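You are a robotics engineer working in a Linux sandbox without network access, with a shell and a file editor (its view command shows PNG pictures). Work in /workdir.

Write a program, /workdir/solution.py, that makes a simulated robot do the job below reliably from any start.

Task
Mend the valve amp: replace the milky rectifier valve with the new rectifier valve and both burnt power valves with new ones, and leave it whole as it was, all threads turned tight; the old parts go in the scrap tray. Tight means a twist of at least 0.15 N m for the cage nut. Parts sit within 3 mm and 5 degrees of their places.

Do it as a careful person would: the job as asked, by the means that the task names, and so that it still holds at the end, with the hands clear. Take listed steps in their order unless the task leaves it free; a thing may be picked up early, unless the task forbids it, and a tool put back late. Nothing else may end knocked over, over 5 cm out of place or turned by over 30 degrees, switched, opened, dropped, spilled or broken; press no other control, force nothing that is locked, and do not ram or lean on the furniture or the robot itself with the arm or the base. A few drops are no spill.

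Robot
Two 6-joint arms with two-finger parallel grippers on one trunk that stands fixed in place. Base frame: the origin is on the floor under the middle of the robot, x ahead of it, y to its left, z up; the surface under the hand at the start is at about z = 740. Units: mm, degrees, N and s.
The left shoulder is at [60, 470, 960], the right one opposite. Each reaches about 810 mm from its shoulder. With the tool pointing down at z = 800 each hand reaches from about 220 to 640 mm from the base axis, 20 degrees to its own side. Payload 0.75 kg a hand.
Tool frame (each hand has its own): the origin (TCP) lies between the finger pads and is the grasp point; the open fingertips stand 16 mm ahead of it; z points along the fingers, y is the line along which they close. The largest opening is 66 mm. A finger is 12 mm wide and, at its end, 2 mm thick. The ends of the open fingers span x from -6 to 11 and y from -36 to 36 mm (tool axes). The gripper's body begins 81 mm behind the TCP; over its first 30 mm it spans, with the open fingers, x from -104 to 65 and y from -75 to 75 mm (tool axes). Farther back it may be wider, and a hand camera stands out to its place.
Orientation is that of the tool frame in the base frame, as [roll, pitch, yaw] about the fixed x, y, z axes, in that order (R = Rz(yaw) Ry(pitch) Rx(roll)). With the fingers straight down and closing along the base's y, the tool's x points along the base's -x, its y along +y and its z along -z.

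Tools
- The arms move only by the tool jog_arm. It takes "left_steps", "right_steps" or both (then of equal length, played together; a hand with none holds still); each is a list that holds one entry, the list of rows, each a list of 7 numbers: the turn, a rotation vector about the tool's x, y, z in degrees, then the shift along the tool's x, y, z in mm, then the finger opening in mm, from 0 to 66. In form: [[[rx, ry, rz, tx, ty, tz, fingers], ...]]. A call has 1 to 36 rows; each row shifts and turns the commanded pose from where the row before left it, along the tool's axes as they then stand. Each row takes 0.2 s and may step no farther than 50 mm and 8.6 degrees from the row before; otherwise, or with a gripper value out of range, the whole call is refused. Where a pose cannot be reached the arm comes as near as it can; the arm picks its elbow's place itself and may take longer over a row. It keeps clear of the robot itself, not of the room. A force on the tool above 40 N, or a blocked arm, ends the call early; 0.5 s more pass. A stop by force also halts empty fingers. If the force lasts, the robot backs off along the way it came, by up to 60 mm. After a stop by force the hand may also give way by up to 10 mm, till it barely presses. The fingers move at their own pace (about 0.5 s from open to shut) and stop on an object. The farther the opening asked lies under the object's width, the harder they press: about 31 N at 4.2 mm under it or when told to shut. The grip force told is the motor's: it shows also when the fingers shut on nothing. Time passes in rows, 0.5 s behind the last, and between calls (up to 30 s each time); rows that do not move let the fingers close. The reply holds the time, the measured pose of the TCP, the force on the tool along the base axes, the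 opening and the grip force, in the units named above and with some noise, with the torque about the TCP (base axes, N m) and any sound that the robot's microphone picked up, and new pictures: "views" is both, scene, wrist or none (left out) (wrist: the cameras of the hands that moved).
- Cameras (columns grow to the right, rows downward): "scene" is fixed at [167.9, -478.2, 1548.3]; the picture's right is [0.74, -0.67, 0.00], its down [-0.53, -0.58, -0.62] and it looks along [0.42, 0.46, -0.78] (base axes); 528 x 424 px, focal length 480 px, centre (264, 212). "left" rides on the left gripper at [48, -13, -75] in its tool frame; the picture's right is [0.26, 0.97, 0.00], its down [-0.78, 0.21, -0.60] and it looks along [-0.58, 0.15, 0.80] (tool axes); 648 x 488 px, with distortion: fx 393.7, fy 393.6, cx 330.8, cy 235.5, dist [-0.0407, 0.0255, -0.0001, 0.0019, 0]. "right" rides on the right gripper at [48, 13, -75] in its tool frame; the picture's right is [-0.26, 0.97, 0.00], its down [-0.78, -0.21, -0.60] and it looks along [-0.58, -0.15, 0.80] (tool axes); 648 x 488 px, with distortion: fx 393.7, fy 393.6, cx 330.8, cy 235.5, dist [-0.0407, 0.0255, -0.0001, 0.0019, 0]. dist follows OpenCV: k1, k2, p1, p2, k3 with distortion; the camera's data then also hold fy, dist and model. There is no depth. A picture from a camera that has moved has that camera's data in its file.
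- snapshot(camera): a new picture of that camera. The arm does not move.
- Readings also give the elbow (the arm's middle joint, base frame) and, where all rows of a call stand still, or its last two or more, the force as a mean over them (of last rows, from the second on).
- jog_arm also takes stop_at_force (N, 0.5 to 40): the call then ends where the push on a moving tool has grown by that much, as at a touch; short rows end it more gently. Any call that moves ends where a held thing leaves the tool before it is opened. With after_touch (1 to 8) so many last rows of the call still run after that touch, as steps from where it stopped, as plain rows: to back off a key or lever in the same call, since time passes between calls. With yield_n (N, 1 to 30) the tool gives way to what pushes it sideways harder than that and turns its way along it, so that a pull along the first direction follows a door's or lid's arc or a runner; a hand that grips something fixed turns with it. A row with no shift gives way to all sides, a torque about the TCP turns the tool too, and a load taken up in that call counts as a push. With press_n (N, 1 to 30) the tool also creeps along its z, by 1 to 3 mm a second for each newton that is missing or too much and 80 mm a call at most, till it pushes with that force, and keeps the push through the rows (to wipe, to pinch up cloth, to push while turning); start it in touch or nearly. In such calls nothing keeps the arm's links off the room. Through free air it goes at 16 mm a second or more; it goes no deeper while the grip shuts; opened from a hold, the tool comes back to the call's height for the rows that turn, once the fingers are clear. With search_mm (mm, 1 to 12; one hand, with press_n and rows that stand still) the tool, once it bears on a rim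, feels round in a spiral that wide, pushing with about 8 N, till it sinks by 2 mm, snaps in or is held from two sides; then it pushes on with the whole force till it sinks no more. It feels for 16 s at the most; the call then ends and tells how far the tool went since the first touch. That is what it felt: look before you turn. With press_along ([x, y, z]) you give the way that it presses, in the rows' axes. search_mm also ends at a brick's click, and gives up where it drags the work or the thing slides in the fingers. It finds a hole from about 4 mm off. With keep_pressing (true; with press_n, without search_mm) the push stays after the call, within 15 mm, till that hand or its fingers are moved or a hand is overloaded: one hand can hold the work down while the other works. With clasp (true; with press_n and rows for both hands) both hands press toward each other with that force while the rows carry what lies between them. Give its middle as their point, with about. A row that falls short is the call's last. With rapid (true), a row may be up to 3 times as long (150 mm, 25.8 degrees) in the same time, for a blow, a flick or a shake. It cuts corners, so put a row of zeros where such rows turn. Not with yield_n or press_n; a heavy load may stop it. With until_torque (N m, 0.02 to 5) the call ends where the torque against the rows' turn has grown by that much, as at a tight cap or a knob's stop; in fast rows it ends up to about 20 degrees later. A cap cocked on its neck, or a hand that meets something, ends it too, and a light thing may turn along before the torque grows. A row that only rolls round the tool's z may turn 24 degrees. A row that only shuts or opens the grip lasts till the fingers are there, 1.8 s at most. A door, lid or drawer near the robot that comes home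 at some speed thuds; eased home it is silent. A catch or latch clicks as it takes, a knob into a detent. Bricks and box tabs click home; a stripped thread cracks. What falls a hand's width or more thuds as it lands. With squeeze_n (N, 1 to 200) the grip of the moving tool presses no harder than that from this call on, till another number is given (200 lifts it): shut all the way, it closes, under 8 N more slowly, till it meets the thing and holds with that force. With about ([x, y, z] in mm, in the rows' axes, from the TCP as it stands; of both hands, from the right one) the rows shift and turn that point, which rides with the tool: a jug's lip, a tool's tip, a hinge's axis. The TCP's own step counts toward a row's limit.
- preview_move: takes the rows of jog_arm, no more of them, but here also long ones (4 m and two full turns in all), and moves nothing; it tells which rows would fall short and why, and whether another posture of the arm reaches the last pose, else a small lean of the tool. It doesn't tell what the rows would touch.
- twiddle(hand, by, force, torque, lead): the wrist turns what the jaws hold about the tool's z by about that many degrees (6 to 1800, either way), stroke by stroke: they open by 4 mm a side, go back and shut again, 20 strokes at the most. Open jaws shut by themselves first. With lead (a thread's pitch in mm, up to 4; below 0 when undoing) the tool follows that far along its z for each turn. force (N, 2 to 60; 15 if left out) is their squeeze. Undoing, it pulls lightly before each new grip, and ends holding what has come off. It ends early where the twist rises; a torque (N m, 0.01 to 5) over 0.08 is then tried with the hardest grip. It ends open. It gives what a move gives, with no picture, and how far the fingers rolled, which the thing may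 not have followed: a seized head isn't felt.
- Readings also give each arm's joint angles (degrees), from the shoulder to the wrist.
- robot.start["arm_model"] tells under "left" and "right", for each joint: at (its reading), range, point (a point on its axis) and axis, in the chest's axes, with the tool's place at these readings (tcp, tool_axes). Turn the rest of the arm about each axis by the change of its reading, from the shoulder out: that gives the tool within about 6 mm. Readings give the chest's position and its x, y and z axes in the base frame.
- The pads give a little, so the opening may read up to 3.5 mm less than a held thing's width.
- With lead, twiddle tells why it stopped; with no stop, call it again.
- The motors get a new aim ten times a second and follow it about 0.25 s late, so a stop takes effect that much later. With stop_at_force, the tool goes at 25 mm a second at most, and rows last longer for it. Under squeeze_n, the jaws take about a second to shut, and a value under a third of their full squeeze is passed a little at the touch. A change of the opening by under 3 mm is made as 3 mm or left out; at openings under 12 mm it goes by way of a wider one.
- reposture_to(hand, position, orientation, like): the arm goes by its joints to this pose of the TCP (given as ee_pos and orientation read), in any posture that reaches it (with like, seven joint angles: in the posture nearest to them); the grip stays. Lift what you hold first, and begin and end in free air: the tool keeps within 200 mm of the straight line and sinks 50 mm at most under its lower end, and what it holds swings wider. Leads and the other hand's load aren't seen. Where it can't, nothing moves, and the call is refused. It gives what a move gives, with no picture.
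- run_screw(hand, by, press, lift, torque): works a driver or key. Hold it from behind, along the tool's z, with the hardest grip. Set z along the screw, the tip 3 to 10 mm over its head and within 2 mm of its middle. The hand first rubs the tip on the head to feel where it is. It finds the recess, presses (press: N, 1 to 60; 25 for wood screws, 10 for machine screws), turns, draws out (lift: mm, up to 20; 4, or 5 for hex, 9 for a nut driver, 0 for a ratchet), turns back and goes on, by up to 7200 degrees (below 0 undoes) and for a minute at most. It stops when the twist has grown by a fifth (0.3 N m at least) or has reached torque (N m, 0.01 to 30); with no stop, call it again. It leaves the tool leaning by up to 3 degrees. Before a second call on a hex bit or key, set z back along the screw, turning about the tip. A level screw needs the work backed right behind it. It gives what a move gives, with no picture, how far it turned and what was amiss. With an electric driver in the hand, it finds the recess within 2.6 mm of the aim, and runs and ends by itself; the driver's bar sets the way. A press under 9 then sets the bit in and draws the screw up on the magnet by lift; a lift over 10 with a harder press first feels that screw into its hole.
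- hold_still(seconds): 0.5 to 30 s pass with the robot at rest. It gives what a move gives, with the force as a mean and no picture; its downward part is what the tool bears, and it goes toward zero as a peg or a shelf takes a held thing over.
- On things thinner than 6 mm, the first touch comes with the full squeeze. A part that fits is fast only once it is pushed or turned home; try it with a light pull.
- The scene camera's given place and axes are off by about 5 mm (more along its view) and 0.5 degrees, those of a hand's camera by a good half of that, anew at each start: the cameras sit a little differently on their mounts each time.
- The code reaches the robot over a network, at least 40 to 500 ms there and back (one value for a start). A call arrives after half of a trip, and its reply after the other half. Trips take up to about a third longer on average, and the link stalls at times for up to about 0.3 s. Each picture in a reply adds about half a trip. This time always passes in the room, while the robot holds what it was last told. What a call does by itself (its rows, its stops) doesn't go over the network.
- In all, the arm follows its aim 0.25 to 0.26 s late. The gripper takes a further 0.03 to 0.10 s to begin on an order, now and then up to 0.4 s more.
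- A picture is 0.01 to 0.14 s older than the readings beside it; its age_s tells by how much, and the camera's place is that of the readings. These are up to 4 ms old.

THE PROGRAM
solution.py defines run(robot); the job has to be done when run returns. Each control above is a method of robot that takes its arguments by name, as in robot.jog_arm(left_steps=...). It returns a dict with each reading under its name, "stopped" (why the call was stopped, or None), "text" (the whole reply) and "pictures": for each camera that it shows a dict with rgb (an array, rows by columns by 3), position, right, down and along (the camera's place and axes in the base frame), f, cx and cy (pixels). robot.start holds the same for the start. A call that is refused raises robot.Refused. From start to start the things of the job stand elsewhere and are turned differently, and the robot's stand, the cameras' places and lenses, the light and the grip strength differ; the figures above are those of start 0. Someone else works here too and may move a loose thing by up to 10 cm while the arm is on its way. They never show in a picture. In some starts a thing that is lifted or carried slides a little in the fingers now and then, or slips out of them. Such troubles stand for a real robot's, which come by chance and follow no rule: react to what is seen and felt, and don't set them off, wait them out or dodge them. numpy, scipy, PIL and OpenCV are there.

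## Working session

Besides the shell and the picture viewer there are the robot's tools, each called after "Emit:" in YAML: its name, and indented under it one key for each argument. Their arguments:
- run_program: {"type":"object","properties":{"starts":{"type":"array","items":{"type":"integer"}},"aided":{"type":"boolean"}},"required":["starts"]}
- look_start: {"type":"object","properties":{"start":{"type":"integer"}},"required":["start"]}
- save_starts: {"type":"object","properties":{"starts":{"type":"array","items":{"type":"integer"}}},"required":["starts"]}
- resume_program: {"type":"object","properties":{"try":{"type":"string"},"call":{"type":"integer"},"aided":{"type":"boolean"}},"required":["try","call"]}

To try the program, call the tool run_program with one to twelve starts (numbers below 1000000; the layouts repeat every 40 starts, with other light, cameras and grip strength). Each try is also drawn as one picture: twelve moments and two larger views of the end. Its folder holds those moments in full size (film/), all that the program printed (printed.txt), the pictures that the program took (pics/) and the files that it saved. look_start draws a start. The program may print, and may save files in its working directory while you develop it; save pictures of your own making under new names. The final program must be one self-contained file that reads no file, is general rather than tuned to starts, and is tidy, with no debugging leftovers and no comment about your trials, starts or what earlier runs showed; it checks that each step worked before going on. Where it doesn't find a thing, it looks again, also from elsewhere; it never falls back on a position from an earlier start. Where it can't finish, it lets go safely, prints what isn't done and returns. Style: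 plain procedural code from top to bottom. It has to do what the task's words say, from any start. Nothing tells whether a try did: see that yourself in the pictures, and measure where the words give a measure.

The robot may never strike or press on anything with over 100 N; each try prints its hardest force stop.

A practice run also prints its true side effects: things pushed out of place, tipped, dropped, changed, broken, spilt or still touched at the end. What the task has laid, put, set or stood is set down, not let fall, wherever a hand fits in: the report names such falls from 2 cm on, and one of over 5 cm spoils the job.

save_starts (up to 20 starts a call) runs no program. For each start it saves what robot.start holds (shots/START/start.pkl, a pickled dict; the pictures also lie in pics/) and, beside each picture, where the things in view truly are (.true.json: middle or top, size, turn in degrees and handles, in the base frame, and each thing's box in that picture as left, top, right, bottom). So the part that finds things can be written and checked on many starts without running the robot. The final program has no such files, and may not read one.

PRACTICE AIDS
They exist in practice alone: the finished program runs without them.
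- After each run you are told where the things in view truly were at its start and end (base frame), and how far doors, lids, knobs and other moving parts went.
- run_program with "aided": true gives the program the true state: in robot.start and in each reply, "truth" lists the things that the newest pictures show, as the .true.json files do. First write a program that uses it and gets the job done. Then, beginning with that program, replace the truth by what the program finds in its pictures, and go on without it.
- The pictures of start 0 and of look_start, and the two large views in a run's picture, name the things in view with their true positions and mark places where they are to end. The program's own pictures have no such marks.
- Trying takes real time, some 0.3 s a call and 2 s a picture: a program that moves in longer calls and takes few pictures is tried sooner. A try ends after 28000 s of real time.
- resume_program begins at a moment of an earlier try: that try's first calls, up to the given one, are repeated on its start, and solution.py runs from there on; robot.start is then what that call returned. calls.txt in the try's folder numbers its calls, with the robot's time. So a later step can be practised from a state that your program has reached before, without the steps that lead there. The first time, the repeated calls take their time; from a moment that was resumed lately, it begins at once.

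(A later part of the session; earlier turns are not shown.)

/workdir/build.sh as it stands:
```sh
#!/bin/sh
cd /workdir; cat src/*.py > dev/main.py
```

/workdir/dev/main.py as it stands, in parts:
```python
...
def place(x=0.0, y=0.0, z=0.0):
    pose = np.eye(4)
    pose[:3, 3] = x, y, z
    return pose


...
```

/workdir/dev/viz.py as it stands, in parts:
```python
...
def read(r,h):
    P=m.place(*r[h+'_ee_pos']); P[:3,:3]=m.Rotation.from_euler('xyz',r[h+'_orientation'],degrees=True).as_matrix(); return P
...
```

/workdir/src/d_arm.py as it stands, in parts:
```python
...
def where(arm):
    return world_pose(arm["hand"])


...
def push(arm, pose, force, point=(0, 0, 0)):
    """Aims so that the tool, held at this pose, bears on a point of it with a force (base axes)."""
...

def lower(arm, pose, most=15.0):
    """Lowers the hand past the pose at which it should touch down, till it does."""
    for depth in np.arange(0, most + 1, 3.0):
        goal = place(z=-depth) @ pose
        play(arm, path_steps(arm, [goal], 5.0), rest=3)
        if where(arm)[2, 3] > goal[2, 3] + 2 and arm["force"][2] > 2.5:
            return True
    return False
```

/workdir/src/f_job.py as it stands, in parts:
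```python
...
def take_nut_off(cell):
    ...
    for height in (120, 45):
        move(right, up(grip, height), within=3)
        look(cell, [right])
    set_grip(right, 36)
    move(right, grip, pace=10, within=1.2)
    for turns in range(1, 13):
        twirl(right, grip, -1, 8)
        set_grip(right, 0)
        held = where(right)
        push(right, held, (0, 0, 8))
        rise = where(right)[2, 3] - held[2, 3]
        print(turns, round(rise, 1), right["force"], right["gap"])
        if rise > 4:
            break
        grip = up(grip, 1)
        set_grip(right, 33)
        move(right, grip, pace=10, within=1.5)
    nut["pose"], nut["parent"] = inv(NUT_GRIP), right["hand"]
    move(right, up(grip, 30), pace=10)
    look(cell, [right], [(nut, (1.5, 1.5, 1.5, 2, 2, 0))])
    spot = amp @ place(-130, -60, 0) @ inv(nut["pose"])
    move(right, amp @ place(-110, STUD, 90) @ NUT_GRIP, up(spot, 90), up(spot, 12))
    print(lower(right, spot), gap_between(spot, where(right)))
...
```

View /workdir/start0/pics/000_scene.png

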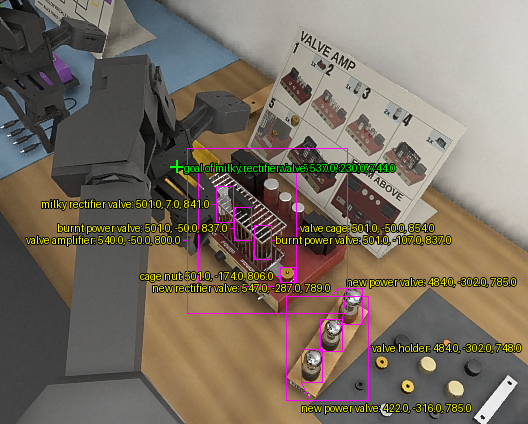

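```bash
cd /workdir; cat runs/016_start0/trace.txt | cut -c1-200 | tail -60; ls runs/016_start0; cat dev/viz.py; cat mont.py f.sh; python3 -c "
import json;d=json.load(open('shots/0/pics/000_scene.true.json')) if 0 else None"; ls shots/0 shots/0/pics
```

```text
[66 270s] jog_arm r 3  [ 501.3 -176.6  829.8] F [ 1.8  0.8 -0.1] T [-0.07, -0.09, -0.03] gap 32.9 0.1  
[67 282s] jog_arm r 36  [ 502.4 -176.7  830.5] F [-1.3 -0.5 -0.1] T [-0.02, -0.16, -0.04] gap 23.4 31.1  
[68 292s] jog_arm r 36  [ 502.4 -176.5  830.5] F [1.8 0.2 0.6] T [-0.02, 0.07, 0.02] gap 32.5 0.1  
[69 297s] jog_arm r 13  [ 502.2 -176.8  830.6] F [-1.  -0.9 -0.6] T [0.04, -0.06, -0.03] gap 33.2 0.1  
[70 299s] jog_arm r 4  [ 502.3 -176.8  830.9] F [-1.6 -0.8  0.1] T [0.05, -0.04, -0.01] gap 22.8 31.4  
[71 301s] jog_arm r 7  [ 502.5 -176.4  833.1] F [-3.1 -2.4 -2.1] T [-0.1, 0.31, 0.06] gap 22.8 31.1  
[72 303s] jog_arm r 4  [ 502.5 -176.3  833.2] F [-1.2 -0.6  0.2] T [0.03, -0.04, -0.04] gap 32.9 0.0  
[73 304s] jog_arm r 3  [ 502.2 -176.8  830.9] F [2.1 1.1 0.4] T [-0.04, 0.08, 0.04] gap 32.9 0.1  
[74 316s] jog_arm r 36  [ 503.2 -177.2  832.5] F [-0.9 -0.6  0.9] T [-0.06, 0.01, -0.01] gap 21.7 31.1  
[75 326s] jog_arm r 36  [ 502.3 -175.2  833.1] F [2.2 0.6 0.1] T [0.01, 0.08, 0.03] gap 32.9 0.2  
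[76 330s] jog_arm r 13  [ 502.  -175.6  833.4] F [-2.2 -1.  -0. ] T [0.0, 0.08, 0.02] gap 32.5 0.1  
[77 332s] jog_arm r 4  [ 501.4 -175.4  833.2] F [-1.4 -0.7  0.1] T [0.06, -0.02, 0.0] gap 22.0 30.9  
[78 334s] jog_arm r 7  [ 502.2 -174.8  836. ] F [-3.9 -3.1 -3.9] T [-0.02, 0.03, -0.04] gap 21.3 31.2  
[79 336s] jog_arm r 4  [ 502.7 -174.5  837. ] F [-1.4 -0.9 -0.4] T [0.04, -0.08, -0.04] gap 32.5 0.1  
[80 338s] jog_arm r 3  [ 503.  -177.2  833.4] F [0.8 0.6 1.3] T [-0.02, 0.08, 0.05] gap 32.5 0.0  
[81 349s] jog_arm r 36  [ 503.  -176.9  832.8] F [1.3 0.7 0.7] T [-0.03, -0.06, 0.04] gap 21.3 31.3  
[82 360s] jog_arm r 36  [ 501.  -175.5  832.8] F [-0.8  0.   0.1] T [0.01, -0.06, -0.06] gap 33.2 0.1  
[83 364s] jog_arm r 13  [ 501.4 -176.6  832.7] F [-0.1  0.5 -0.5] T [0.03, -0.02, 0.0] gap 33.2 0.0  
[84 366s] jog_arm r 4  [ 501.5 -176.7  832.8] F [ 0.3  0.1 -0.2] T [0.07, -0.08, -0.02] gap 22.8 31.1  
[85 368s] jog_arm r 7  [ 501.7 -176.5  835. ] F [-2.1 -3.  -2.6] T [-0.09, 0.24, -0.02] gap 22.8 31.4  
[86 370s] jog_arm r 4  [ 501.9 -176.1  835.3] F [-0.9 -0.6 -0.4] T [0.04, -0.06, -0.03] gap 32.9 0.1  
[87 372s] jog_arm r 3  [ 503.1 -175.9  833.4] F [-0.4  0.1  1.1] T [-0.03, -0.03, 0.03] gap 32.9 0.1  
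[88 383s] jog_arm r 36  [ 501.8 -178.7  832.7] F [ 0.1 -0.6 -0.3] T [-0.01, -0.06, -0.03] gap 21.3 30.7  
[89 393s] jog_arm r 36  [ 501.3 -176.8  833.1] F [ 1.1  0.2 -0.3] T [-0.08, 0.12, 0.06] gap 32.9 0.0  
[90 398s] jog_arm r 13  [ 502.3 -176.9  834. ] F [ 1.6  0.5 -0.3] T [-0.01, 0.03, 0.04] gap 33.2 0.1  
[91 400s] jog_arm r 4  [ 500.9 -176.2  833.9] F [-1.  -0.8  2.8] T [-0.04, 0.05, 0.02] gap 22.8 31.3  
[92 402s] jog_arm r 7  [ 501.2 -176.1  835.6] F [-2.  -2.5 -3.1] T [-0.05, -0.02, -0.05] gap 22.8 30.5  
[93 404s] jog_arm r 4  [ 501.2 -175.6  836. ] F [-0.3 -0.1 -0.6] T [0.03, -0.05, -0.03] gap 32.9 0.2  
[94 405s] jog_arm r 3  [ 502.5 -176.   833.8] F [-1.9 -0.6  0.8] T [0.06, -0.05, -0.03] gap 32.9 0.1  
[95 417s] jog_arm r 36  [ 501.5 -176.8  833.5] F [-0.7 -0.3 -0.2] T [-0.09, -0.24, 0.01] gap 23.4 30.7  
[96 427s] jog_arm r 36  [ 502.  -176.6  834.4] F [ 2.6 -0.6  0.7] T [-0.02, 0.05, 0.03] gap 33.2 0.1  
[97 432s] jog_arm r 13  [ 499.7 -176.8  833.1] F [-1.9 -1.1 -0.7] T [0.01, -0.09, 0.02] gap 33.2 0.0  
[98 434s] jog_arm r 4  [ 500.6 -176.7  833.9] F [ 4.4  1.8 -0.1] T [0.04, -0.01, -0.02] gap 22.4 31.4  
[99 436s] jog_arm r 7  [ 501.3 -176.2  837.1] F [-1.2 -1.8 -3.7] T [-0.04, -0.02, -0.06] gap 22.4 31.2  
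[100 438s] jog_arm r 4  [ 501.1 -176.1  837.4] F [-0.7 -0.4 -0.4] T [0.03, -0.01, -0.02] gap 33.2 0.1  
[101 439s] jog_arm r 3  [ 501.8 -177.   835.4] F [0.8 0.  1.5] T [0.02, 0.1, 0.02] gap 33.2 0.0  
[102 442s] jog_arm r 6  [ 501.3 -177.   862.8] F [ 0.6  0.1 -2.3] T [0.06, -0.01, -0.02] gap 33.2 0.2  
[103 442s] LOOK take_nut_off FAILED amp 0.67/85 r[-0.6  1.  -0.8  0.  -0.  -0. ] nut 0.06/83 d[ 0.  0. -0.  0. -0. -0.] 1.6s
[104 446s] jog_arm r 12  [ 372.1 -112.4  781.4] F [0.5 0.6 1.5] T [-0.07, 0.06, 0.03] gap 33.2 0.0  
[105 448s] jog_arm r 7  [ 373.  -116.6  766.9] F [0.4 0.5 1.5] T [-0.05, 0.06, 0.05] gap 33.2 0.0  
[106 450s] jog_arm r 4  [ 373.1 -116.6  763.5] F [-1.7 -2.9  4.5] T [-0.11, -0.01, 0.0] gap 33.2 0.1  
[107 452s] jog_arm r 4  [ 373.3 -116.4  763.4] F [-3.5 -6.2 10.2] T [-0.19, -0.07, -0.08] gap 32.9 0.1  
[108 454s] jog_arm r 4  [ 372.3 -117.   763.7] F [-1.   0.6  0.9] T [0.01, 0.1, 0.03] gap 49.7 0.1  
[109 456s] jog_arm r 7  [ 371.5 -116.4  823.9] F [ 0.2  0.2 -2.6] T [0.02, -0.04, 0.0] gap 49.7 0.1  
[110 458s] jog_arm r 4  [ 371.1 -116.5  824.3] F [ 0.7  0.9 -0.8] T [0.04, -0.06, -0.05] gap 65.8 0.1  
[111 458s] LOOK take_nut_off FAILED amp 0.96/149 r[-0.8  1.2 -0.3 -0.1 -0.1 -0. ] nut 0.00/56 d[0. 0. 0. 0. 0. 0.] 1.4s
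[112 461s] jog_arm r 7  [ 368.4 -116.   966.7] F [ 0.6  0.2 -2. ] T [0.08, -0.03, -0.02] gap 65.8 0.0  
[112 461s] checkpoint nutoff
[113 463s] jog_arm r 7  [ 500.2  -77.7 1018.6] F [-4.6 -2.9 -0.9] T [-0.01, -0.05, -0.06] gap 65.8 0.1  
[114 463s] LOOK take_cage_off ok amp 0.68/77 r[-0.4  2.7 -0.5 -0.9 -0.3 -0.4] cage 0.81/60 d[-0.4  0.3  0.   0.   0.  -0. ] 1.2s
[115 466s] jog_arm r 4  [ 499.8  -77.9 1019.5] F [-1.3 -0.6 -0.8] T [0.02, -0.08, -0.07] gap 39.5 0.1  
[116 470s] jog_arm r 13  [503.7 -56.2 925. ] F [0.7 0.  1.6] T [-0.04, 0.07, 0.08] gap 39.5 0.1  
[117 471s] jog_arm r 3  [505.  -57.2 923.6] F [ 4.2  2.9 -0.1] T [-0.03, 0.07, 0.03] gap 39.5 0.1  
[118 473s] jog_arm r 3  [504.9 -57.6 923.6] F [ 2.2  1.3 -1.7] T [0.01, 0.03, -0.03] gap 39.5 0.2  
[119 474s] jog_arm r 3  [503.3 -57.8 924.2] F [ 1.9  1.1 -1.5] T [0.01, -0.06, -0.11] gap 39.5 0.1  
[120 476s] jog_arm r 3  [504.2 -56.9 925.4] F [ 2.6  1.7 -0.9] T [-0.04, -0.01, 0.03] gap 39.5 0.1  
[121 478s] jog_arm r 4  [504.5 -57.  925.9] F [-1.2 -0.4 -0.1] T [0.11, 0.01, -0.04] gap 13.6 31.1  
[122 480s] jog_arm r 8  [503.5 -58.6 946.6] F [ 0.6  0.8 -5.1] T [0.11, -0.02, -0.06] gap 13.6 31.7  
[124 480s] LOOK take_cage_off ok amp 0.84/322 l[ 0.1 -1.1  5.2 -0.   0.2 -0.3] r[-0.8  1.2 -0.9  0.2  0.2 -0.1] cage 0.76/280 d[ 0.6  2.1 -0.5  0.4 -0.1 -0.3] 3.1s
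[125 484s] jog_arm r 11  [503.  -57.7 994.5] F [ 0.8  0.4 -2.7] T [0.06, -0.04, -0.05] gap 0.0 24.2 stopped in row 5 (right hand): the held thing left the tool; the commanded pose is now the measured 
calls.txt
ck_nutoff.pkl
ck_survey.pkl
film
film.png
fit_002_0.jpg
fit_004_0.jpg
fit_006_0.jpg
fit_008_0.jpg
fit_010_0.jpg
fit_012_0.jpg
fit_103_0.jpg
fit_111_0.jpg
fit_114_0.jpg
fit_124_0.jpg
fit_124_1.jpg
obs.pkl
pics
plays.pkl
printed.txt
solution.py
trace.txt
import main as m, cv2, numpy as np
from data import load_run, load_pic, rgb, rundir
def draw(view,scale=1,rot=True,gamma=.75,text='',crop=None):
    pic,cam,things=view
    im=((pic['rgb'][...,::-1]/255.)**gamma*255).astype('uint8')
    im=cv2.resize(im,None,fx=scale,fy=scale,interpolation=cv2.INTER_CUBIC)
    for rim in m.outlines(pic,cam,things,4.0 if scale<2 else 3.):
        m.find_edges(rim,2); ok=rim['clear']*(abs(m.misfit(rim))<1.2)>.3
        for p,o in zip(m.rim_pixels(rim),ok):
            cv2.circle(im,tuple(int(a) for a in np.rint(((p+.5)*scale-.5)*16)),16,(0,255,0) if o else (255,0,255),-1,cv2.LINE_AA,4)
    if crop is not None:
        c=m.project(pic,m.carry(m.inv(m.world_pose(cam)),np.array(crop[0],float)))*scale; w=crop[1]
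        im=cv2.getRectSubPix(im,(w,w),(float(round(c[0])),float(round(c[1]))))
    if rot and 'dist' in pic: im=im[::-1,::-1].copy()
    cv2.putText(im,text,(4,14),0,.5,(0,255,255),1,cv2.LINE_AA)
    return im
def sheet(ims,cols=3,out='/workdir/v/m.png'):
    h=max(i.shape[0] for i in ims);w=max(i.shape[1] for i in ims);cols=min(cols,len(ims))
    M=np.zeros((h*((len(ims)+cols-1)//cols),w*cols,3),'uint8')
    for k,i in enumerate(ims): M[k//cols*h:k//cols*h+i.shape[0],k%cols*w:k%cols*w+i.shape[1]]=i
    cv2.imwrite(out,M)
def pic_of(r,h):
    p=dict(r['pictures'][h]); 
    if 'rgb' not in p: p['rgb']=rgb(p)
    return p
def read(r,h):
    P=m.place(*r[h+'_ee_pos']); P[:3,:3]=m.Rotation.from_euler('xyz',r[h+'_orientation'],degrees=True).as_matrix(); return P
def fitdims(make,dims,names,rounds=(4,3,2,2),sig=3.):
    """make(dims) sets the parts of all bodies and returns the views; fits named dims and all free poses"""
    for reach in rounds:
        views=make(dims); free=m.moving_parts(views)
        rims=[r for v in views for r in m.outlines(*v,4.)]
        for r in rims: m.find_edges(r,reach)
        # which part and which weights each point belongs to
        for r in rims:
            own=[]
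            for P in r['points']: own.append(None)
            A=np.concatenate([s['points'][s['ends'][:,0]] for s in r['thing']['parts']]);B=np.concatenate([s['points'][s['ends'][:,1]] for s in r['thing']['parts']])
            off=np.cumsum([0]+[len(s['points']) for s in r['thing']['parts']])
            E=np.concatenate([s['ends']+o for s,o in zip(r['thing']['parts'],off)])
            D=B-A;L=(D*D).sum(1)+1e-12
            t=np.clip(((r['points'][:,None]-A)*D).sum(2)/L,0,1)
            d=np.linalg.norm(r['points'][:,None]-A-t[...,None]*D,axis=2);k=d.argmin(1)
            r['ij']=E[k];r['t']=t[np.arange(len(k)),k][:,None]
        def setpts():
            for r in rims:
                P=np.concatenate([s['points'] for s in r['thing']['parts']])
                r['points']=P[r['ij'][:,0]]*(1-r['t'])+P[r['ij'][:,1]]*r['t']
        meas=lambda: np.concatenate([m.misfit(r) for r in rims])
        e=meas(); cols=[]
        offs=np.cumsum([0]+[len(r['points']) for r in rims])
        def dep(t,b):
            while t is not None:
                if t is b: return True
                t=t['parent']
            return False
        for b,a in free:
            b['step'][a]+=.01; c=np.zeros(len(e))
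            for r,o,o2 in zip(rims,offs,offs[1:]):
                if dep(r['camera'],b) or dep(r['thing'],b): c[o:o2]=(m.misfit(r)-e[o:o2])*b['spread'][a]/.01
            b['step'][a]-=.01; cols.append(c)
        for n in names:
            d=dict(dims);d[n]+=.02;make(d);setpts();cols.append((meas()-e)/.02*sig)
        make(dims);setpts()
        J=np.array(cols).T;clear=np.concatenate([r['clear'] for r in rims])
        known=np.r_[[b['step'][a]/b['spread'][a] for b,a in free],np.zeros(len(names))];x=np.zeros(J.shape[1])
        for sc in reach*np.array([.6,.4,.3,.25,.25,.25]):
            w=clear/(1+((e+J@x)/sc)**2)**2;H=J.T*w@J+np.eye(len(x));x=-np.linalg.solve(H,J.T@(w*e)+known)
        for (b,a),v in zip(free,x): b['step'][a]+=v*b['spread'][a]
        for n,v in zip(names,x[len(free):]): dims[n]+=v*sig
        sd=np.sqrt(np.diag(np.linalg.inv(H)))[len(free):]*sig
        res=e+J@x
    print('inl',(clear*(abs(res)<1.2)).sum()/len(e),'mad',np.median(abs(res[clear>.5])))
    print(', '.join(f'{n}={dims[n]:.2f}({s:.2f})' for n,s in zip(names,sd)))
    return make(dims)
import sys
from PIL import Image, ImageDraw
def mont(files,out,cols=3,rot=False,scale=1.0):
    ims=[Image.open(f).convert('RGB') for f in files]
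    if rot: ims=[i.rotate(180) for i in ims]
    ims=[i.resize((int(i.width*scale),int(i.height*scale)),Image.LANCZOS) for i in ims]
    w=max(i.width for i in ims);h=max(i.height for i in ims)
    rows=(len(ims)+cols-1)//cols
    m=Image.new('RGB',(w*min(cols,len(ims)),h*rows))
    for k,i in enumerate(ims):
        ImageDraw.Draw(i).text((3,3),files[k].split('/')[-1],fill=(255,255,0))
        m.paste(i,((k%cols)*w,(k//cols)*h))
    m.save(out)
if __name__=='__main__':
    a=sys.argv[1:]
    rot='-r' in a; a=[x for x in a if x!='-r']
    sc=1.0;cols=3
    for x in list(a):
        if x.startswith('-s'): sc=float(x[2:]);a.remove(x)
        elif x.startswith('-c'): cols=int(x[2:]);a.remove(x)
    mont(a,'v/m.png',cols,rot,sc)
#!/bin/sh
# usage: f.sh run [calls...]  -> montage of fit overlays
d=$(ls -d runs/$(printf %03d $1)_*); shift
if [ $# -eq 0 ]; then f=$(ls $d/fit_*.jpg); else f=""; for c in "$@"; do f="$f $(ls $d/fit_$(printf %03d $c)_*.jpg)"; done; fi
python3 mont.py -c3 $f
shots/0:
pics
start.pkl

shots/0/pics:
000_left.json
000_left.png
000_left.true.json
000_right.json
000_right.png
000_right.true.json
000_scene.json
000_scene.png
000_scene.true.json
```

```bash
cd /workdir; ls runs/016_start0/film; tail -5 runs/016_start0/calls.txt; tail -5 runs/016_start0/printed.txt; ./f.sh 16 124; cat shots/0/pics/000_scene.true.json
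```

```text
00_0s.png
01_22s.png
02_58s.png
03_86s.png
04_112s.png
05_146s.png
06_190s.png
07_227s.png
08_282s.png
09_335s.png
10_427s.png
11_485s.png
121 478.0 s jog_arm
122 480.5 s jog_arm
123 480.9 s snapshot
124 481.6 s snapshot
125 484.4 s jog_arm
    move(right, up(grip, 110), pace=10)
    ~~~~^^^^^^^^^^^^^^^^^^^^^^^^^^^^^^^
  File "/workdir/dev/main.py", line 607, in move
    raise Trouble(f"the {arm['name']} arm met something on its way")
main.Trouble: the right arm met something on its way
{"time_s": 0.0, "things": [{"name": "valve cage", "centre": [501.0, -50.0, 854.0], "size": [270.0, 58.0, 120.0], "yaw": -90.0, "tilt": 0, "foot_top_z": [794.0, 914.0], "box": [198, 170, 296, 286]}, {"name": "new rectifier valve", "centre": [547.0, -287.0, 789.0], "size": [35.0, 35.0, 90.0], "yaw": -77.0, "tilt": 0, "foot_top_z": [744.0, 834.0], "box": [337, 288, 362, 324]}, {"name": "new power valve", "centre": [484.0, -302.0, 785.0], "size": [32.0, 32.0, 82.0], "yaw": -77.0, "tilt": 0, "foot_top_z": [744.0, 826.0], "box": [320, 319, 342, 351]}, {"name": "new power valve", "centre": [422.0, -316.0, 785.0], "size": [32.0, 32.0, 82.0], "yaw": -77.0, "tilt": 0, "foot_top_z": [744.0, 826.0], "box": [301, 349, 322, 382]}, {"name": "cage nut", "centre": [501.0, -174.0, 806.0], "size": [24.0, 24.0, 18.0], "yaw": -90.0, "tilt": 0, "foot_top_z": [797.0, 815.0], "box": [280, 267, 294, 282]}, {"name": "milky rectifier valve", "centre": [501.0, 7.0, 841.0], "size": [35.0, 35.0, 90.0], "yaw": -90.0, "tilt": 0, "foot_top_z": [796.0, 886.0], "box": [216, 186, 233, 222]}, {"name": "burnt power valve", "centre": [501.0, -50.0, 837.0], "size": [32.0, 32.0, 82.0], "yaw": -90.0, "tilt": 0, "foot_top_z": [796.0, 878.0], "box": [234, 207, 251, 240]}, {"name": "burnt power valve", "centre": [501.0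, -107.0, 837.0], "size": [32.0, 32.0, 82.0], "yaw": -90.0, "tilt": 0, "foot_top_z": [796.0, 878.0], "box": [254, 225, 271, 259]}, {"name": "scrap tray", "top": [537.0, 230.0, 744.0], "size": [138.0, 138.0], "yaw": -90.0}, {"name": "valve holder", "centre": [484.0, -302.0, 748.0], "size": [56.0, 188.0, 16.0], "yaw": -77.0, "tilt": 0, "foot_top_z": [740.0, 756.0], "box": [286, 296, 368, 400]}, {"name": "valve amplifier", "centre": [540.0, -50.0, 800.0], "size": [300.0, 194.0, 120.0], "yaw": -90.0, "tilt": 0, "foot_top_z": [740.0, 860.0], "box": [187, 148, 347, 313]}]}
```

View /workdir/runs/016_start0/film.png

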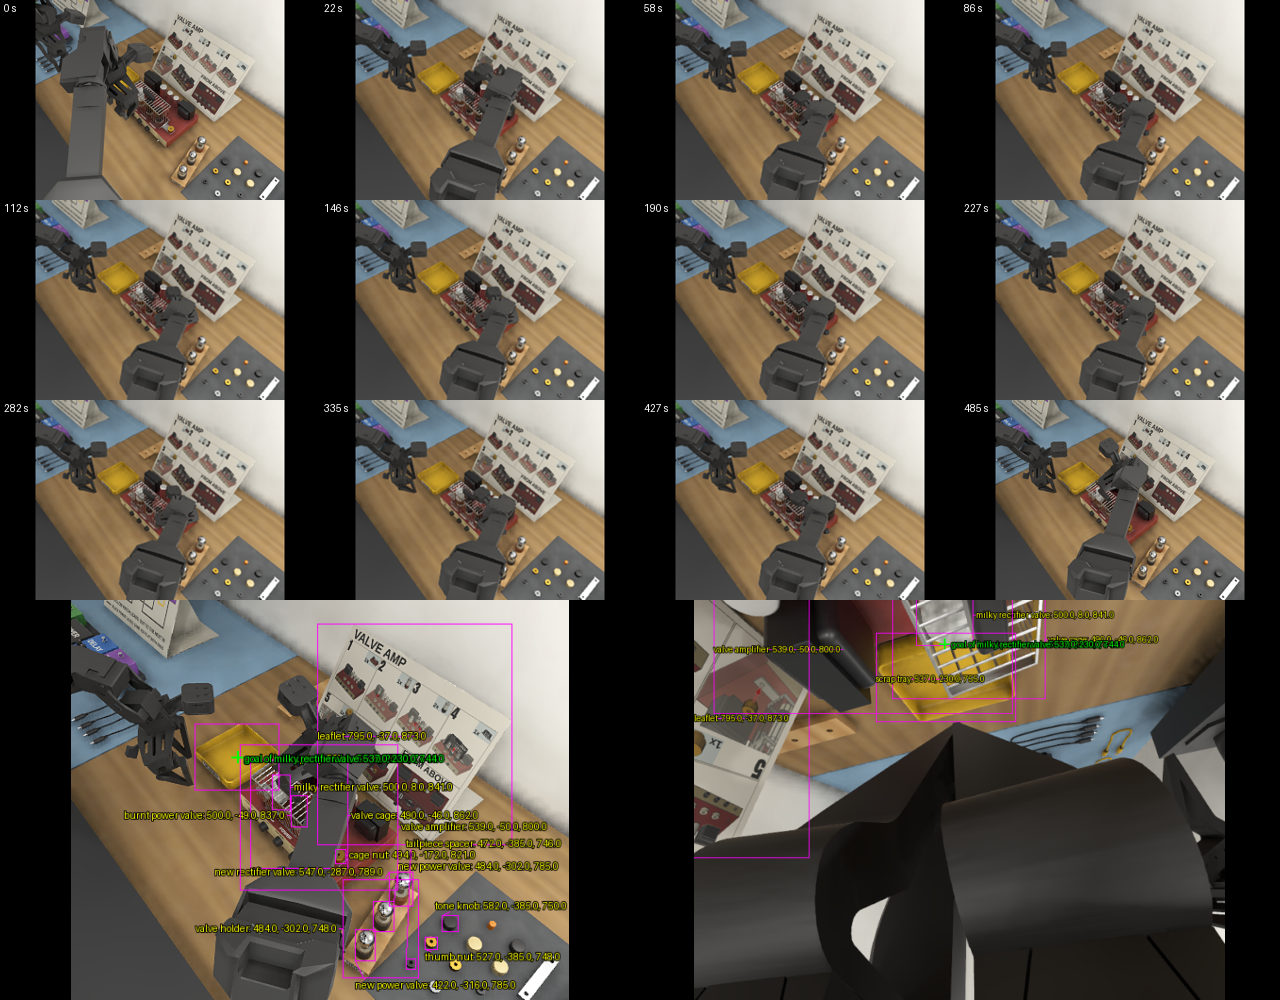

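View /workdir/v/m.png

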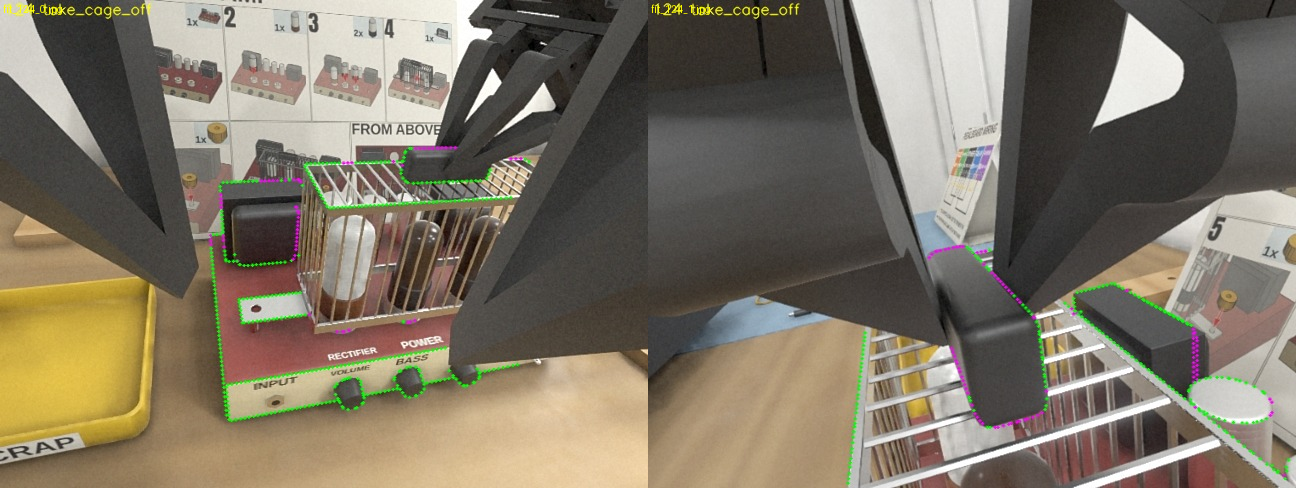

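```bash
cd /workdir; python3 - <<'E'
import re
s=open('src/d_arm.py').read()
s=s.replace('''def lower(arm, pose, most=15.0):''','''def pull(arm, height, most, point=(0, 0, 0)):
    """Draws straight up, harder and harder. Tells whether the hand rose by this height under `most` newtons."""
    start, force, rise = where(arm), 3.0, 0.0
    while -arm["force"][2] < most and force < 2 * most + 10:
        force += 3
        push(arm, place(z=rise) @ start, (0, 0, force), point)
        risen = where(arm)[2, 3] - start[2, 3]
        if risen > height:
            return True
        force, rise = force - min(max(risen - rise, 0), 3), max(risen, rise)
    return False


def lower(arm, pose, most=15.0):''')
open('src/d_arm.py','w').write(s)
s=open('src/f_job.py').read()
s=s.replace('''        held = where(right)
        push(right, held, (0, 0, 8))
        rise = where(right)[2, 3] - held[2, 3]
        print(turns, round(rise, 1), right["force"], right["gap"])
        if rise > 4:
            break
''','''        if pull(right, 5, 7):
            break
''')
open('src/f_job.py','w').write(s)
E
./build.sh
```

```text
(no output)
```

Emit:
run_program:
  starts: [0]
  aided: true

```text
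start 0: the program ran to its end; ended at 313 s after 95 calls; force stops 0; side effects: none; picture: runs/017_start0/film.png
truly, at the start (base frame, mm): valve cage middle [501.0, -50.0, 854.0], turned -90.0 degrees; new rectifier valve middle [547.0, -287.0, 789.0], turned -77.0 degrees; new power valve middle [484.0, -302.0, 785.0], turned -77.0 degrees; new power valve middle [422.0, -316.0, 785.0], turned -77.0 degrees; cage nut middle [501.0, -174.0, 806.0], turned -90.0 degrees; milky rectifier valve middle [501.0, 7.0, 841.0], turned -90.0 degrees; burnt power valve middle [501.0, -50.0, 837.0], turned -90.0 degrees; burnt power valve middle [501.0, -107.0, 837.0], turned -90.0 degrees; scrap tray top [537.0, 230.0, 744.0], turned -90.0 degrees; valve holder middle [484.0, -302.0, 748.0], turned -77.0 degrees; valve amplifier middle [540.0, -50.0, 800.0], turned -90.0 degrees
truly, at the end (base frame, mm): valve cage middle [271.0, -45.0, 800.0], turned -91.0 degrees; new rectifier valve middle [547.0, -287.0, 789.0], turned -77.0 degrees; new power valve middle [484.0, -302.0, 785.0], turned -77.0 degrees; new power valve middle [422.0, -316.0, 785.0], turned -77.0 degrees; cage nut middle [368.0, -114.0, 749.0], turned -87.0 degrees; milky rectifier valve middle [501.0, 8.0, 841.0], turned -90.0 degrees; burnt power valve middle [500.0, -49.0, 837.0], turned -90.0 degrees; burnt power valve middle [500.0, -106.0, 837.0], turned -90.0 degrees; scrap tray top [537.0, 230.0, 744.0], turned -90.0 degrees; valve amplifier middle [539.0, -50.0, 800.0], turned -90.0 degrees; scrap tray middle [537.0, 230.0, 755.0], turned -90.0 degrees; valve holder middle [484.0, -302.0, 748.0], turned -77.0 degrees; tailpiece spacer middle [472.0, -385.0, 746.0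], turned -90.0 degrees; thumbwheel middle [472.0, -440.0, 746.0], turned -90.0 degrees; thumb nut middle [527.0, -385.0, 748.0], turned -90.0 degrees; thumbwheel middle [472.0, -495.0, 746.0], turned -90.0 degrees
[10] checkpoint survey
True [-0.1 -1.2 -0.2  0.6 -0.1 -0.1]
[77] checkpoint nutoff
gap 13.6
[ 6.5  0.1  7.2 -0.7  0.6  0.6] [ 0.5  0.6 -4.3]
True [-2.5 -1.  -3.2  0.3 -0.6  0. ]
[93] look failed in take_cage_off
[95] checkpoint cageoff
```

```bash
cd /workdir; cat runs/017_start0/trace.txt | cut -c1-170 | awk 'NR<=22 || NR>=60'; ls runs/017_start0/*.jpg | xargs -n1 basename | tr '\n' ' '; ./f.sh 17 2 4 6 69 76 93
```

```text
[1 2s] jog_arm l 4  [ 309.5  130.9 1088.1] F [ 3.3 -4.   2.4] T [0.09, 0.01, 0.05] gap 66.1 0.0  
[3 7s] jog_arm l 7  [ 300.5  218.7 1092.7] F [ 2.9 -2.9  2. ] T [0.05, 0.09, 0.02] gap 66.1 0.1  
[5 13s] jog_arm l 13  [ 329.7   59.1 1085.2] F [-3.4  5.6 -3.2] T [-0.14, -0.07, 0.02] gap 66.1 0.1  
[7 17s] jog_arm r 4  [ 309.8 -130.  1086.8] F [-2.6 -3.4 -2.5] T [-0.06, 0.04, 0.0] gap 66.1 0.0  
[9 23s] jog_arm l 9  [369.   61.7 968.5] F [ 2.5 -4.1 -0. ] T [0.04, 0.1, 0.05] gap 66.1 0.1  
[10 23s] LOOK run ok amp 0.62/245 l[-9.2  7.7  2.   0.7  0.9 -2. ] 1.4s
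[10 23s] checkpoint survey
[11 28s] jog_arm r 15  [ 505.9 -174.2  945. ] F [-4.7 -2.3 -0.8] T [0.01, -0.15, -0.04] gap 66.1 0.1  
[12 28s] LOOK take_nut_off ok amp 0.74/258 r[-4.6 -3.6 -2.1  0.2 -0.2  0.2] 1.7s
[13 31s] jog_arm r 5  [ 502.8 -175.4  869. ] F [0.6 0.1 0.9] T [-0.08, 0.05, 0.04] gap 66.1 0.0  
[14 31s] LOOK take_nut_off ok amp 0.61/169 r[ 1.   0.5 -0.2  0.1 -0.   0.2] 1.5s
[15 34s] jog_arm r 4  [ 502.3 -175.9  868.2] F [ 0.5 -0.2 -0.3] T [0.03, -0.02, -0.02] gap 36.0 0.1  
[16 36s] jog_arm r 7  [ 502.  -175.6  824.4] F [0.6 0.1 1.3] T [-0.06, 0.05, 0.04] gap 36.0 0.0  
[17 38s] jog_arm r 3  [ 503.7 -175.8  823.9] F [-4.6 -2.1  0.7] T [0.05, -0.08, -0.03] gap 36.0 0.0  
[18 40s] jog_arm r 3  [ 503.5 -176.   824.2] F [ 2.1  1.1 -0.5] T [-0.06, -0.05, -0.01] gap 36.0 0.1  
[19 41s] jog_arm r 3  [ 503.4 -176.1  824.3] F [ 2.7  1.2 -1.2] T [-0.02, -0.03, -0.04] gap 36.0 0.0  
[20 42s] jog_arm r 3  [ 502.3 -176.9  823.3] F [ 3.6  1.9 -1.1] T [0.01, 0.0, -0.02] gap 36.0 0.1  
[21 54s] jog_arm r 36  [ 502.1 -178.8  821.3] F [-0.1 -0.8 -0.5] T [-0.18, -0.08, 0.03] gap 22.4 30.6  
[22 64s] jog_arm r 36  [ 502.2 -176.9  821.7] F [ 1.5  0.7 -0.3] T [0.03, -0.02, 0.01] gap 32.5 0.0  
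[23 68s] jog_arm r 13  [ 502.1 -178.   822.3] F [-0.  -0.6 -0.3] T [-0.01, 0.0, 0.0] gap 32.5 0.1  
[24 70s] jog_arm r 4  [ 502.5 -178.1  822.5] F [ 1.4  0.7 -0. ] T [0.0, 0.07, -0.01] gap 22.8 31.2  
[25 72s] jog_arm r 7  [ 502.5 -178.1  822.6] F [  1.4   0.8 -10. ] T [-0.16, 0.1, -0.04] gap 22.8 30.3  
[63 244s] jog_arm r 4  [ 501.8 -176.6  828. ] F [-0.2 -0.1 -0.2] T [0.01, 0.03, -0.02] gap 22.8 30.2  
[64 246s] jog_arm r 7  [ 501.9 -176.8  828.4] F [ 0.  -1.2 -2.8] T [-0.09, 0.06, 0.0] gap 22.8 31.1  
[65 249s] jog_arm r 7  [ 502.3 -176.8  830.6] F [-1.6 -2.2 -3.1] T [-0.08, 0.19, 0.05] gap 22.8 31.6  
[66 251s] jog_arm r 7  [ 502.2 -176.5  831.4] F [-3.3 -2.6 -5.1] T [0.01, -0.01, -0.01] gap 22.8 31.4  
[67 253s] jog_arm r 7  [ 502.2 -176.4  833.2] F [-4.  -3.4 -5.9] T [-0.08, 0.12, -0.01] gap 22.8 30.7  
[68 255s] jog_arm r 5  [ 501.6 -176.8  852.7] F [ 0.6  0.3 -2.8] T [0.05, -0.07, -0.01] gap 22.8 30.8  
[69 255s] LOOK take_nut_off ok amp 0.48/79 r[ 0.3 -1.6 -0.5  0.3 -0.2 -0.3] nut 0.85/74 d[ 0.1  1.5  1.1 -0.5 -0.1  0. ] 1.7s
[70 260s] jog_arm r 12  [ 370.2 -118.2  778.4] F [-0.2 -0.6  0.8] T [-0.04, 0.07, 0.04] gap 22.8 31.4  
[71 262s] jog_arm r 6  [ 370.3 -118.6  765.5] F [0.7 0.7 0.9] T [-0.08, 0.06, 0.04] gap 22.8 31.7  
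[72 264s] jog_arm r 4  [ 370.9 -118.6  764.6] F [-3.  -3.4  4.8] T [-0.02, 0.07, 0.0] gap 22.8 30.9  
[73 266s] jog_arm r 4  [ 371.5 -117.9  765. ] F [ 1.4  1.8 -0.6] T [-0.03, 0.08, 0.0] gap 50.0 0.0  
[74 268s] jog_arm r 6  [ 368.2 -118.4  824.2] F [ 0.1  0.2 -2.6] T [0.07, -0.05, -0.02] gap 50.0 0.1  
[75 270s] jog_arm r 4  [ 367.5 -118.7  824.5] F [-0.7  0.  -1. ] T [0.06, -0.03, -0.03] gap 65.8 0.0  
[76 270s] LOOK take_nut_off ok amp 0.95/140 r[ 4.6  3.3 -0.7 -0.6  0.1  0. ] nut 0.81/56 d[-3.6 -6.3  0.   0.   0.  -0. ] 1.4s
[77 273s] jog_arm r 7  [ 365.9 -112.8  968.3] F [ 0.6  0.4 -2. ] T [0.06, -0.03, -0.05] gap 65.8 0.1  
[77 273s] checkpoint nutoff
[78 276s] jog_arm r 7  [ 499.8  -74.5 1019.4] F [-4.1 -2.4 -1. ] T [0.0, -0.06, -0.03] gap 65.8 0.0  
[79 276s] LOOK take_cage_off ok amp 0.66/68 r[-2.4  2.7 -1.1 -0.3 -0.5 -0.2] cage 0.81/55 d[-0.1  0.   0.   0.   0.  -0.1] 1.1s
[80 278s] jog_arm r 4  [ 499.7  -74.6 1019.7] F [-2.9 -1.4 -1.1] T [0.0, -0.08, -0.04] gap 39.9 0.1  
[81 282s] jog_arm r 13  [504.9 -56.4 926.3] F [0.6 0.2 1.3] T [-0.02, 0.02, 0.05] gap 39.9 0.0  
[82 283s] jog_arm r 3  [504.9 -57.1 924. ] F [ 3.9  2.4 -0.4] T [-0.03, -0.01, 0.0] gap 39.9 0.1  
[83 285s] jog_arm r 4  [505.4 -56.8 924.5] F [-1.7 -1.1  0.3] T [-0.06, -0.03, -0.06] gap 13.6 31.0  
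[84 288s] jog_arm r 9  [503.5 -57.  945.3] F [ 0.5  0.6 -4.3] T [0.04, -0.07, -0.06] gap 13.6 31.1  
[86 288s] LOOK take_cage_off ok amp 0.64/330 l[ -5.    2.7 -10.7   0.5  -0.7  -0.3] r[-1.   1.1  0.3  0.  -0.   0.1] cage 0.66/266 d[ 1.   1.9 -0.   0.6  0.1  0. ] 2.7s
[87 293s] jog_arm r 11  [ 502.1  -59.  1029.1] F [ 1.1  0.9 -4. ] T [0.04, -0.04, -0.05] gap 13.6 31.0  
[88 297s] jog_arm r 15  [278.6 -51.  890.3] F [0.5 0.6 1.9] T [-0.24, 0.1, 0.04] gap 13.6 30.8  
[89 299s] jog_arm r 8  [279.1 -55.3 872.6] F [0.7 0.4 4.7] T [-0.15, 0.08, 0.13] gap 13.6 30.9  
[90 301s] jog_arm r 4  [279.4 -56.3 872.1] F [ 0.2  0.9 -1.7] T [-0.01, 0.01, -0.01] gap 50.4 0.1  
[91 304s] jog_arm r 7  [274.3 -56.5 942.3] F [ 0.6  0.3 -2.4] T [0.01, -0.02, -0.08] gap 50.4 0.1  
[92 305s] jog_arm r 4  [273.9 -55.8 943.8] F [1.  1.6 0.1] T [-0.03, -0.02, -0.02] gap 66.1 0.0  
[93 305s] LOOK take_cage_off FAILED amp 0.96/59 r[-0.4  0.9 -1.1  0.1 -0.   0.1] cage 0.45/61 d[ 0.  0.  0.  0.  0. -0.] 1.3s
[94 308s] jog_arm r 5  [ 270.2  -55.6 1032. ] F [ 0.7  0.8 -1.7] T [0.05, -0.03, -0.02] gap 66.1 0.0  
[95 313s] jog_arm r 18  [ 278.1 -287.3 1057.7] F [2.6 2.3 0. ] T [0.1, -0.03, -0.01] gap 66.1 0.0  
[95 313s] checkpoint cageoff
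fit_002_0.jpg fit_004_0.jpg fit_006_0.jpg fit_008_0.jpg fit_010_0.jpg fit_012_0.jpg fit_014_0.jpg fit_069_0.jpg fit_076_0.jpg fit_079_0.jpg fit_086_0.jpg fit_086_1.jpg fit_093_0.jpg 
```

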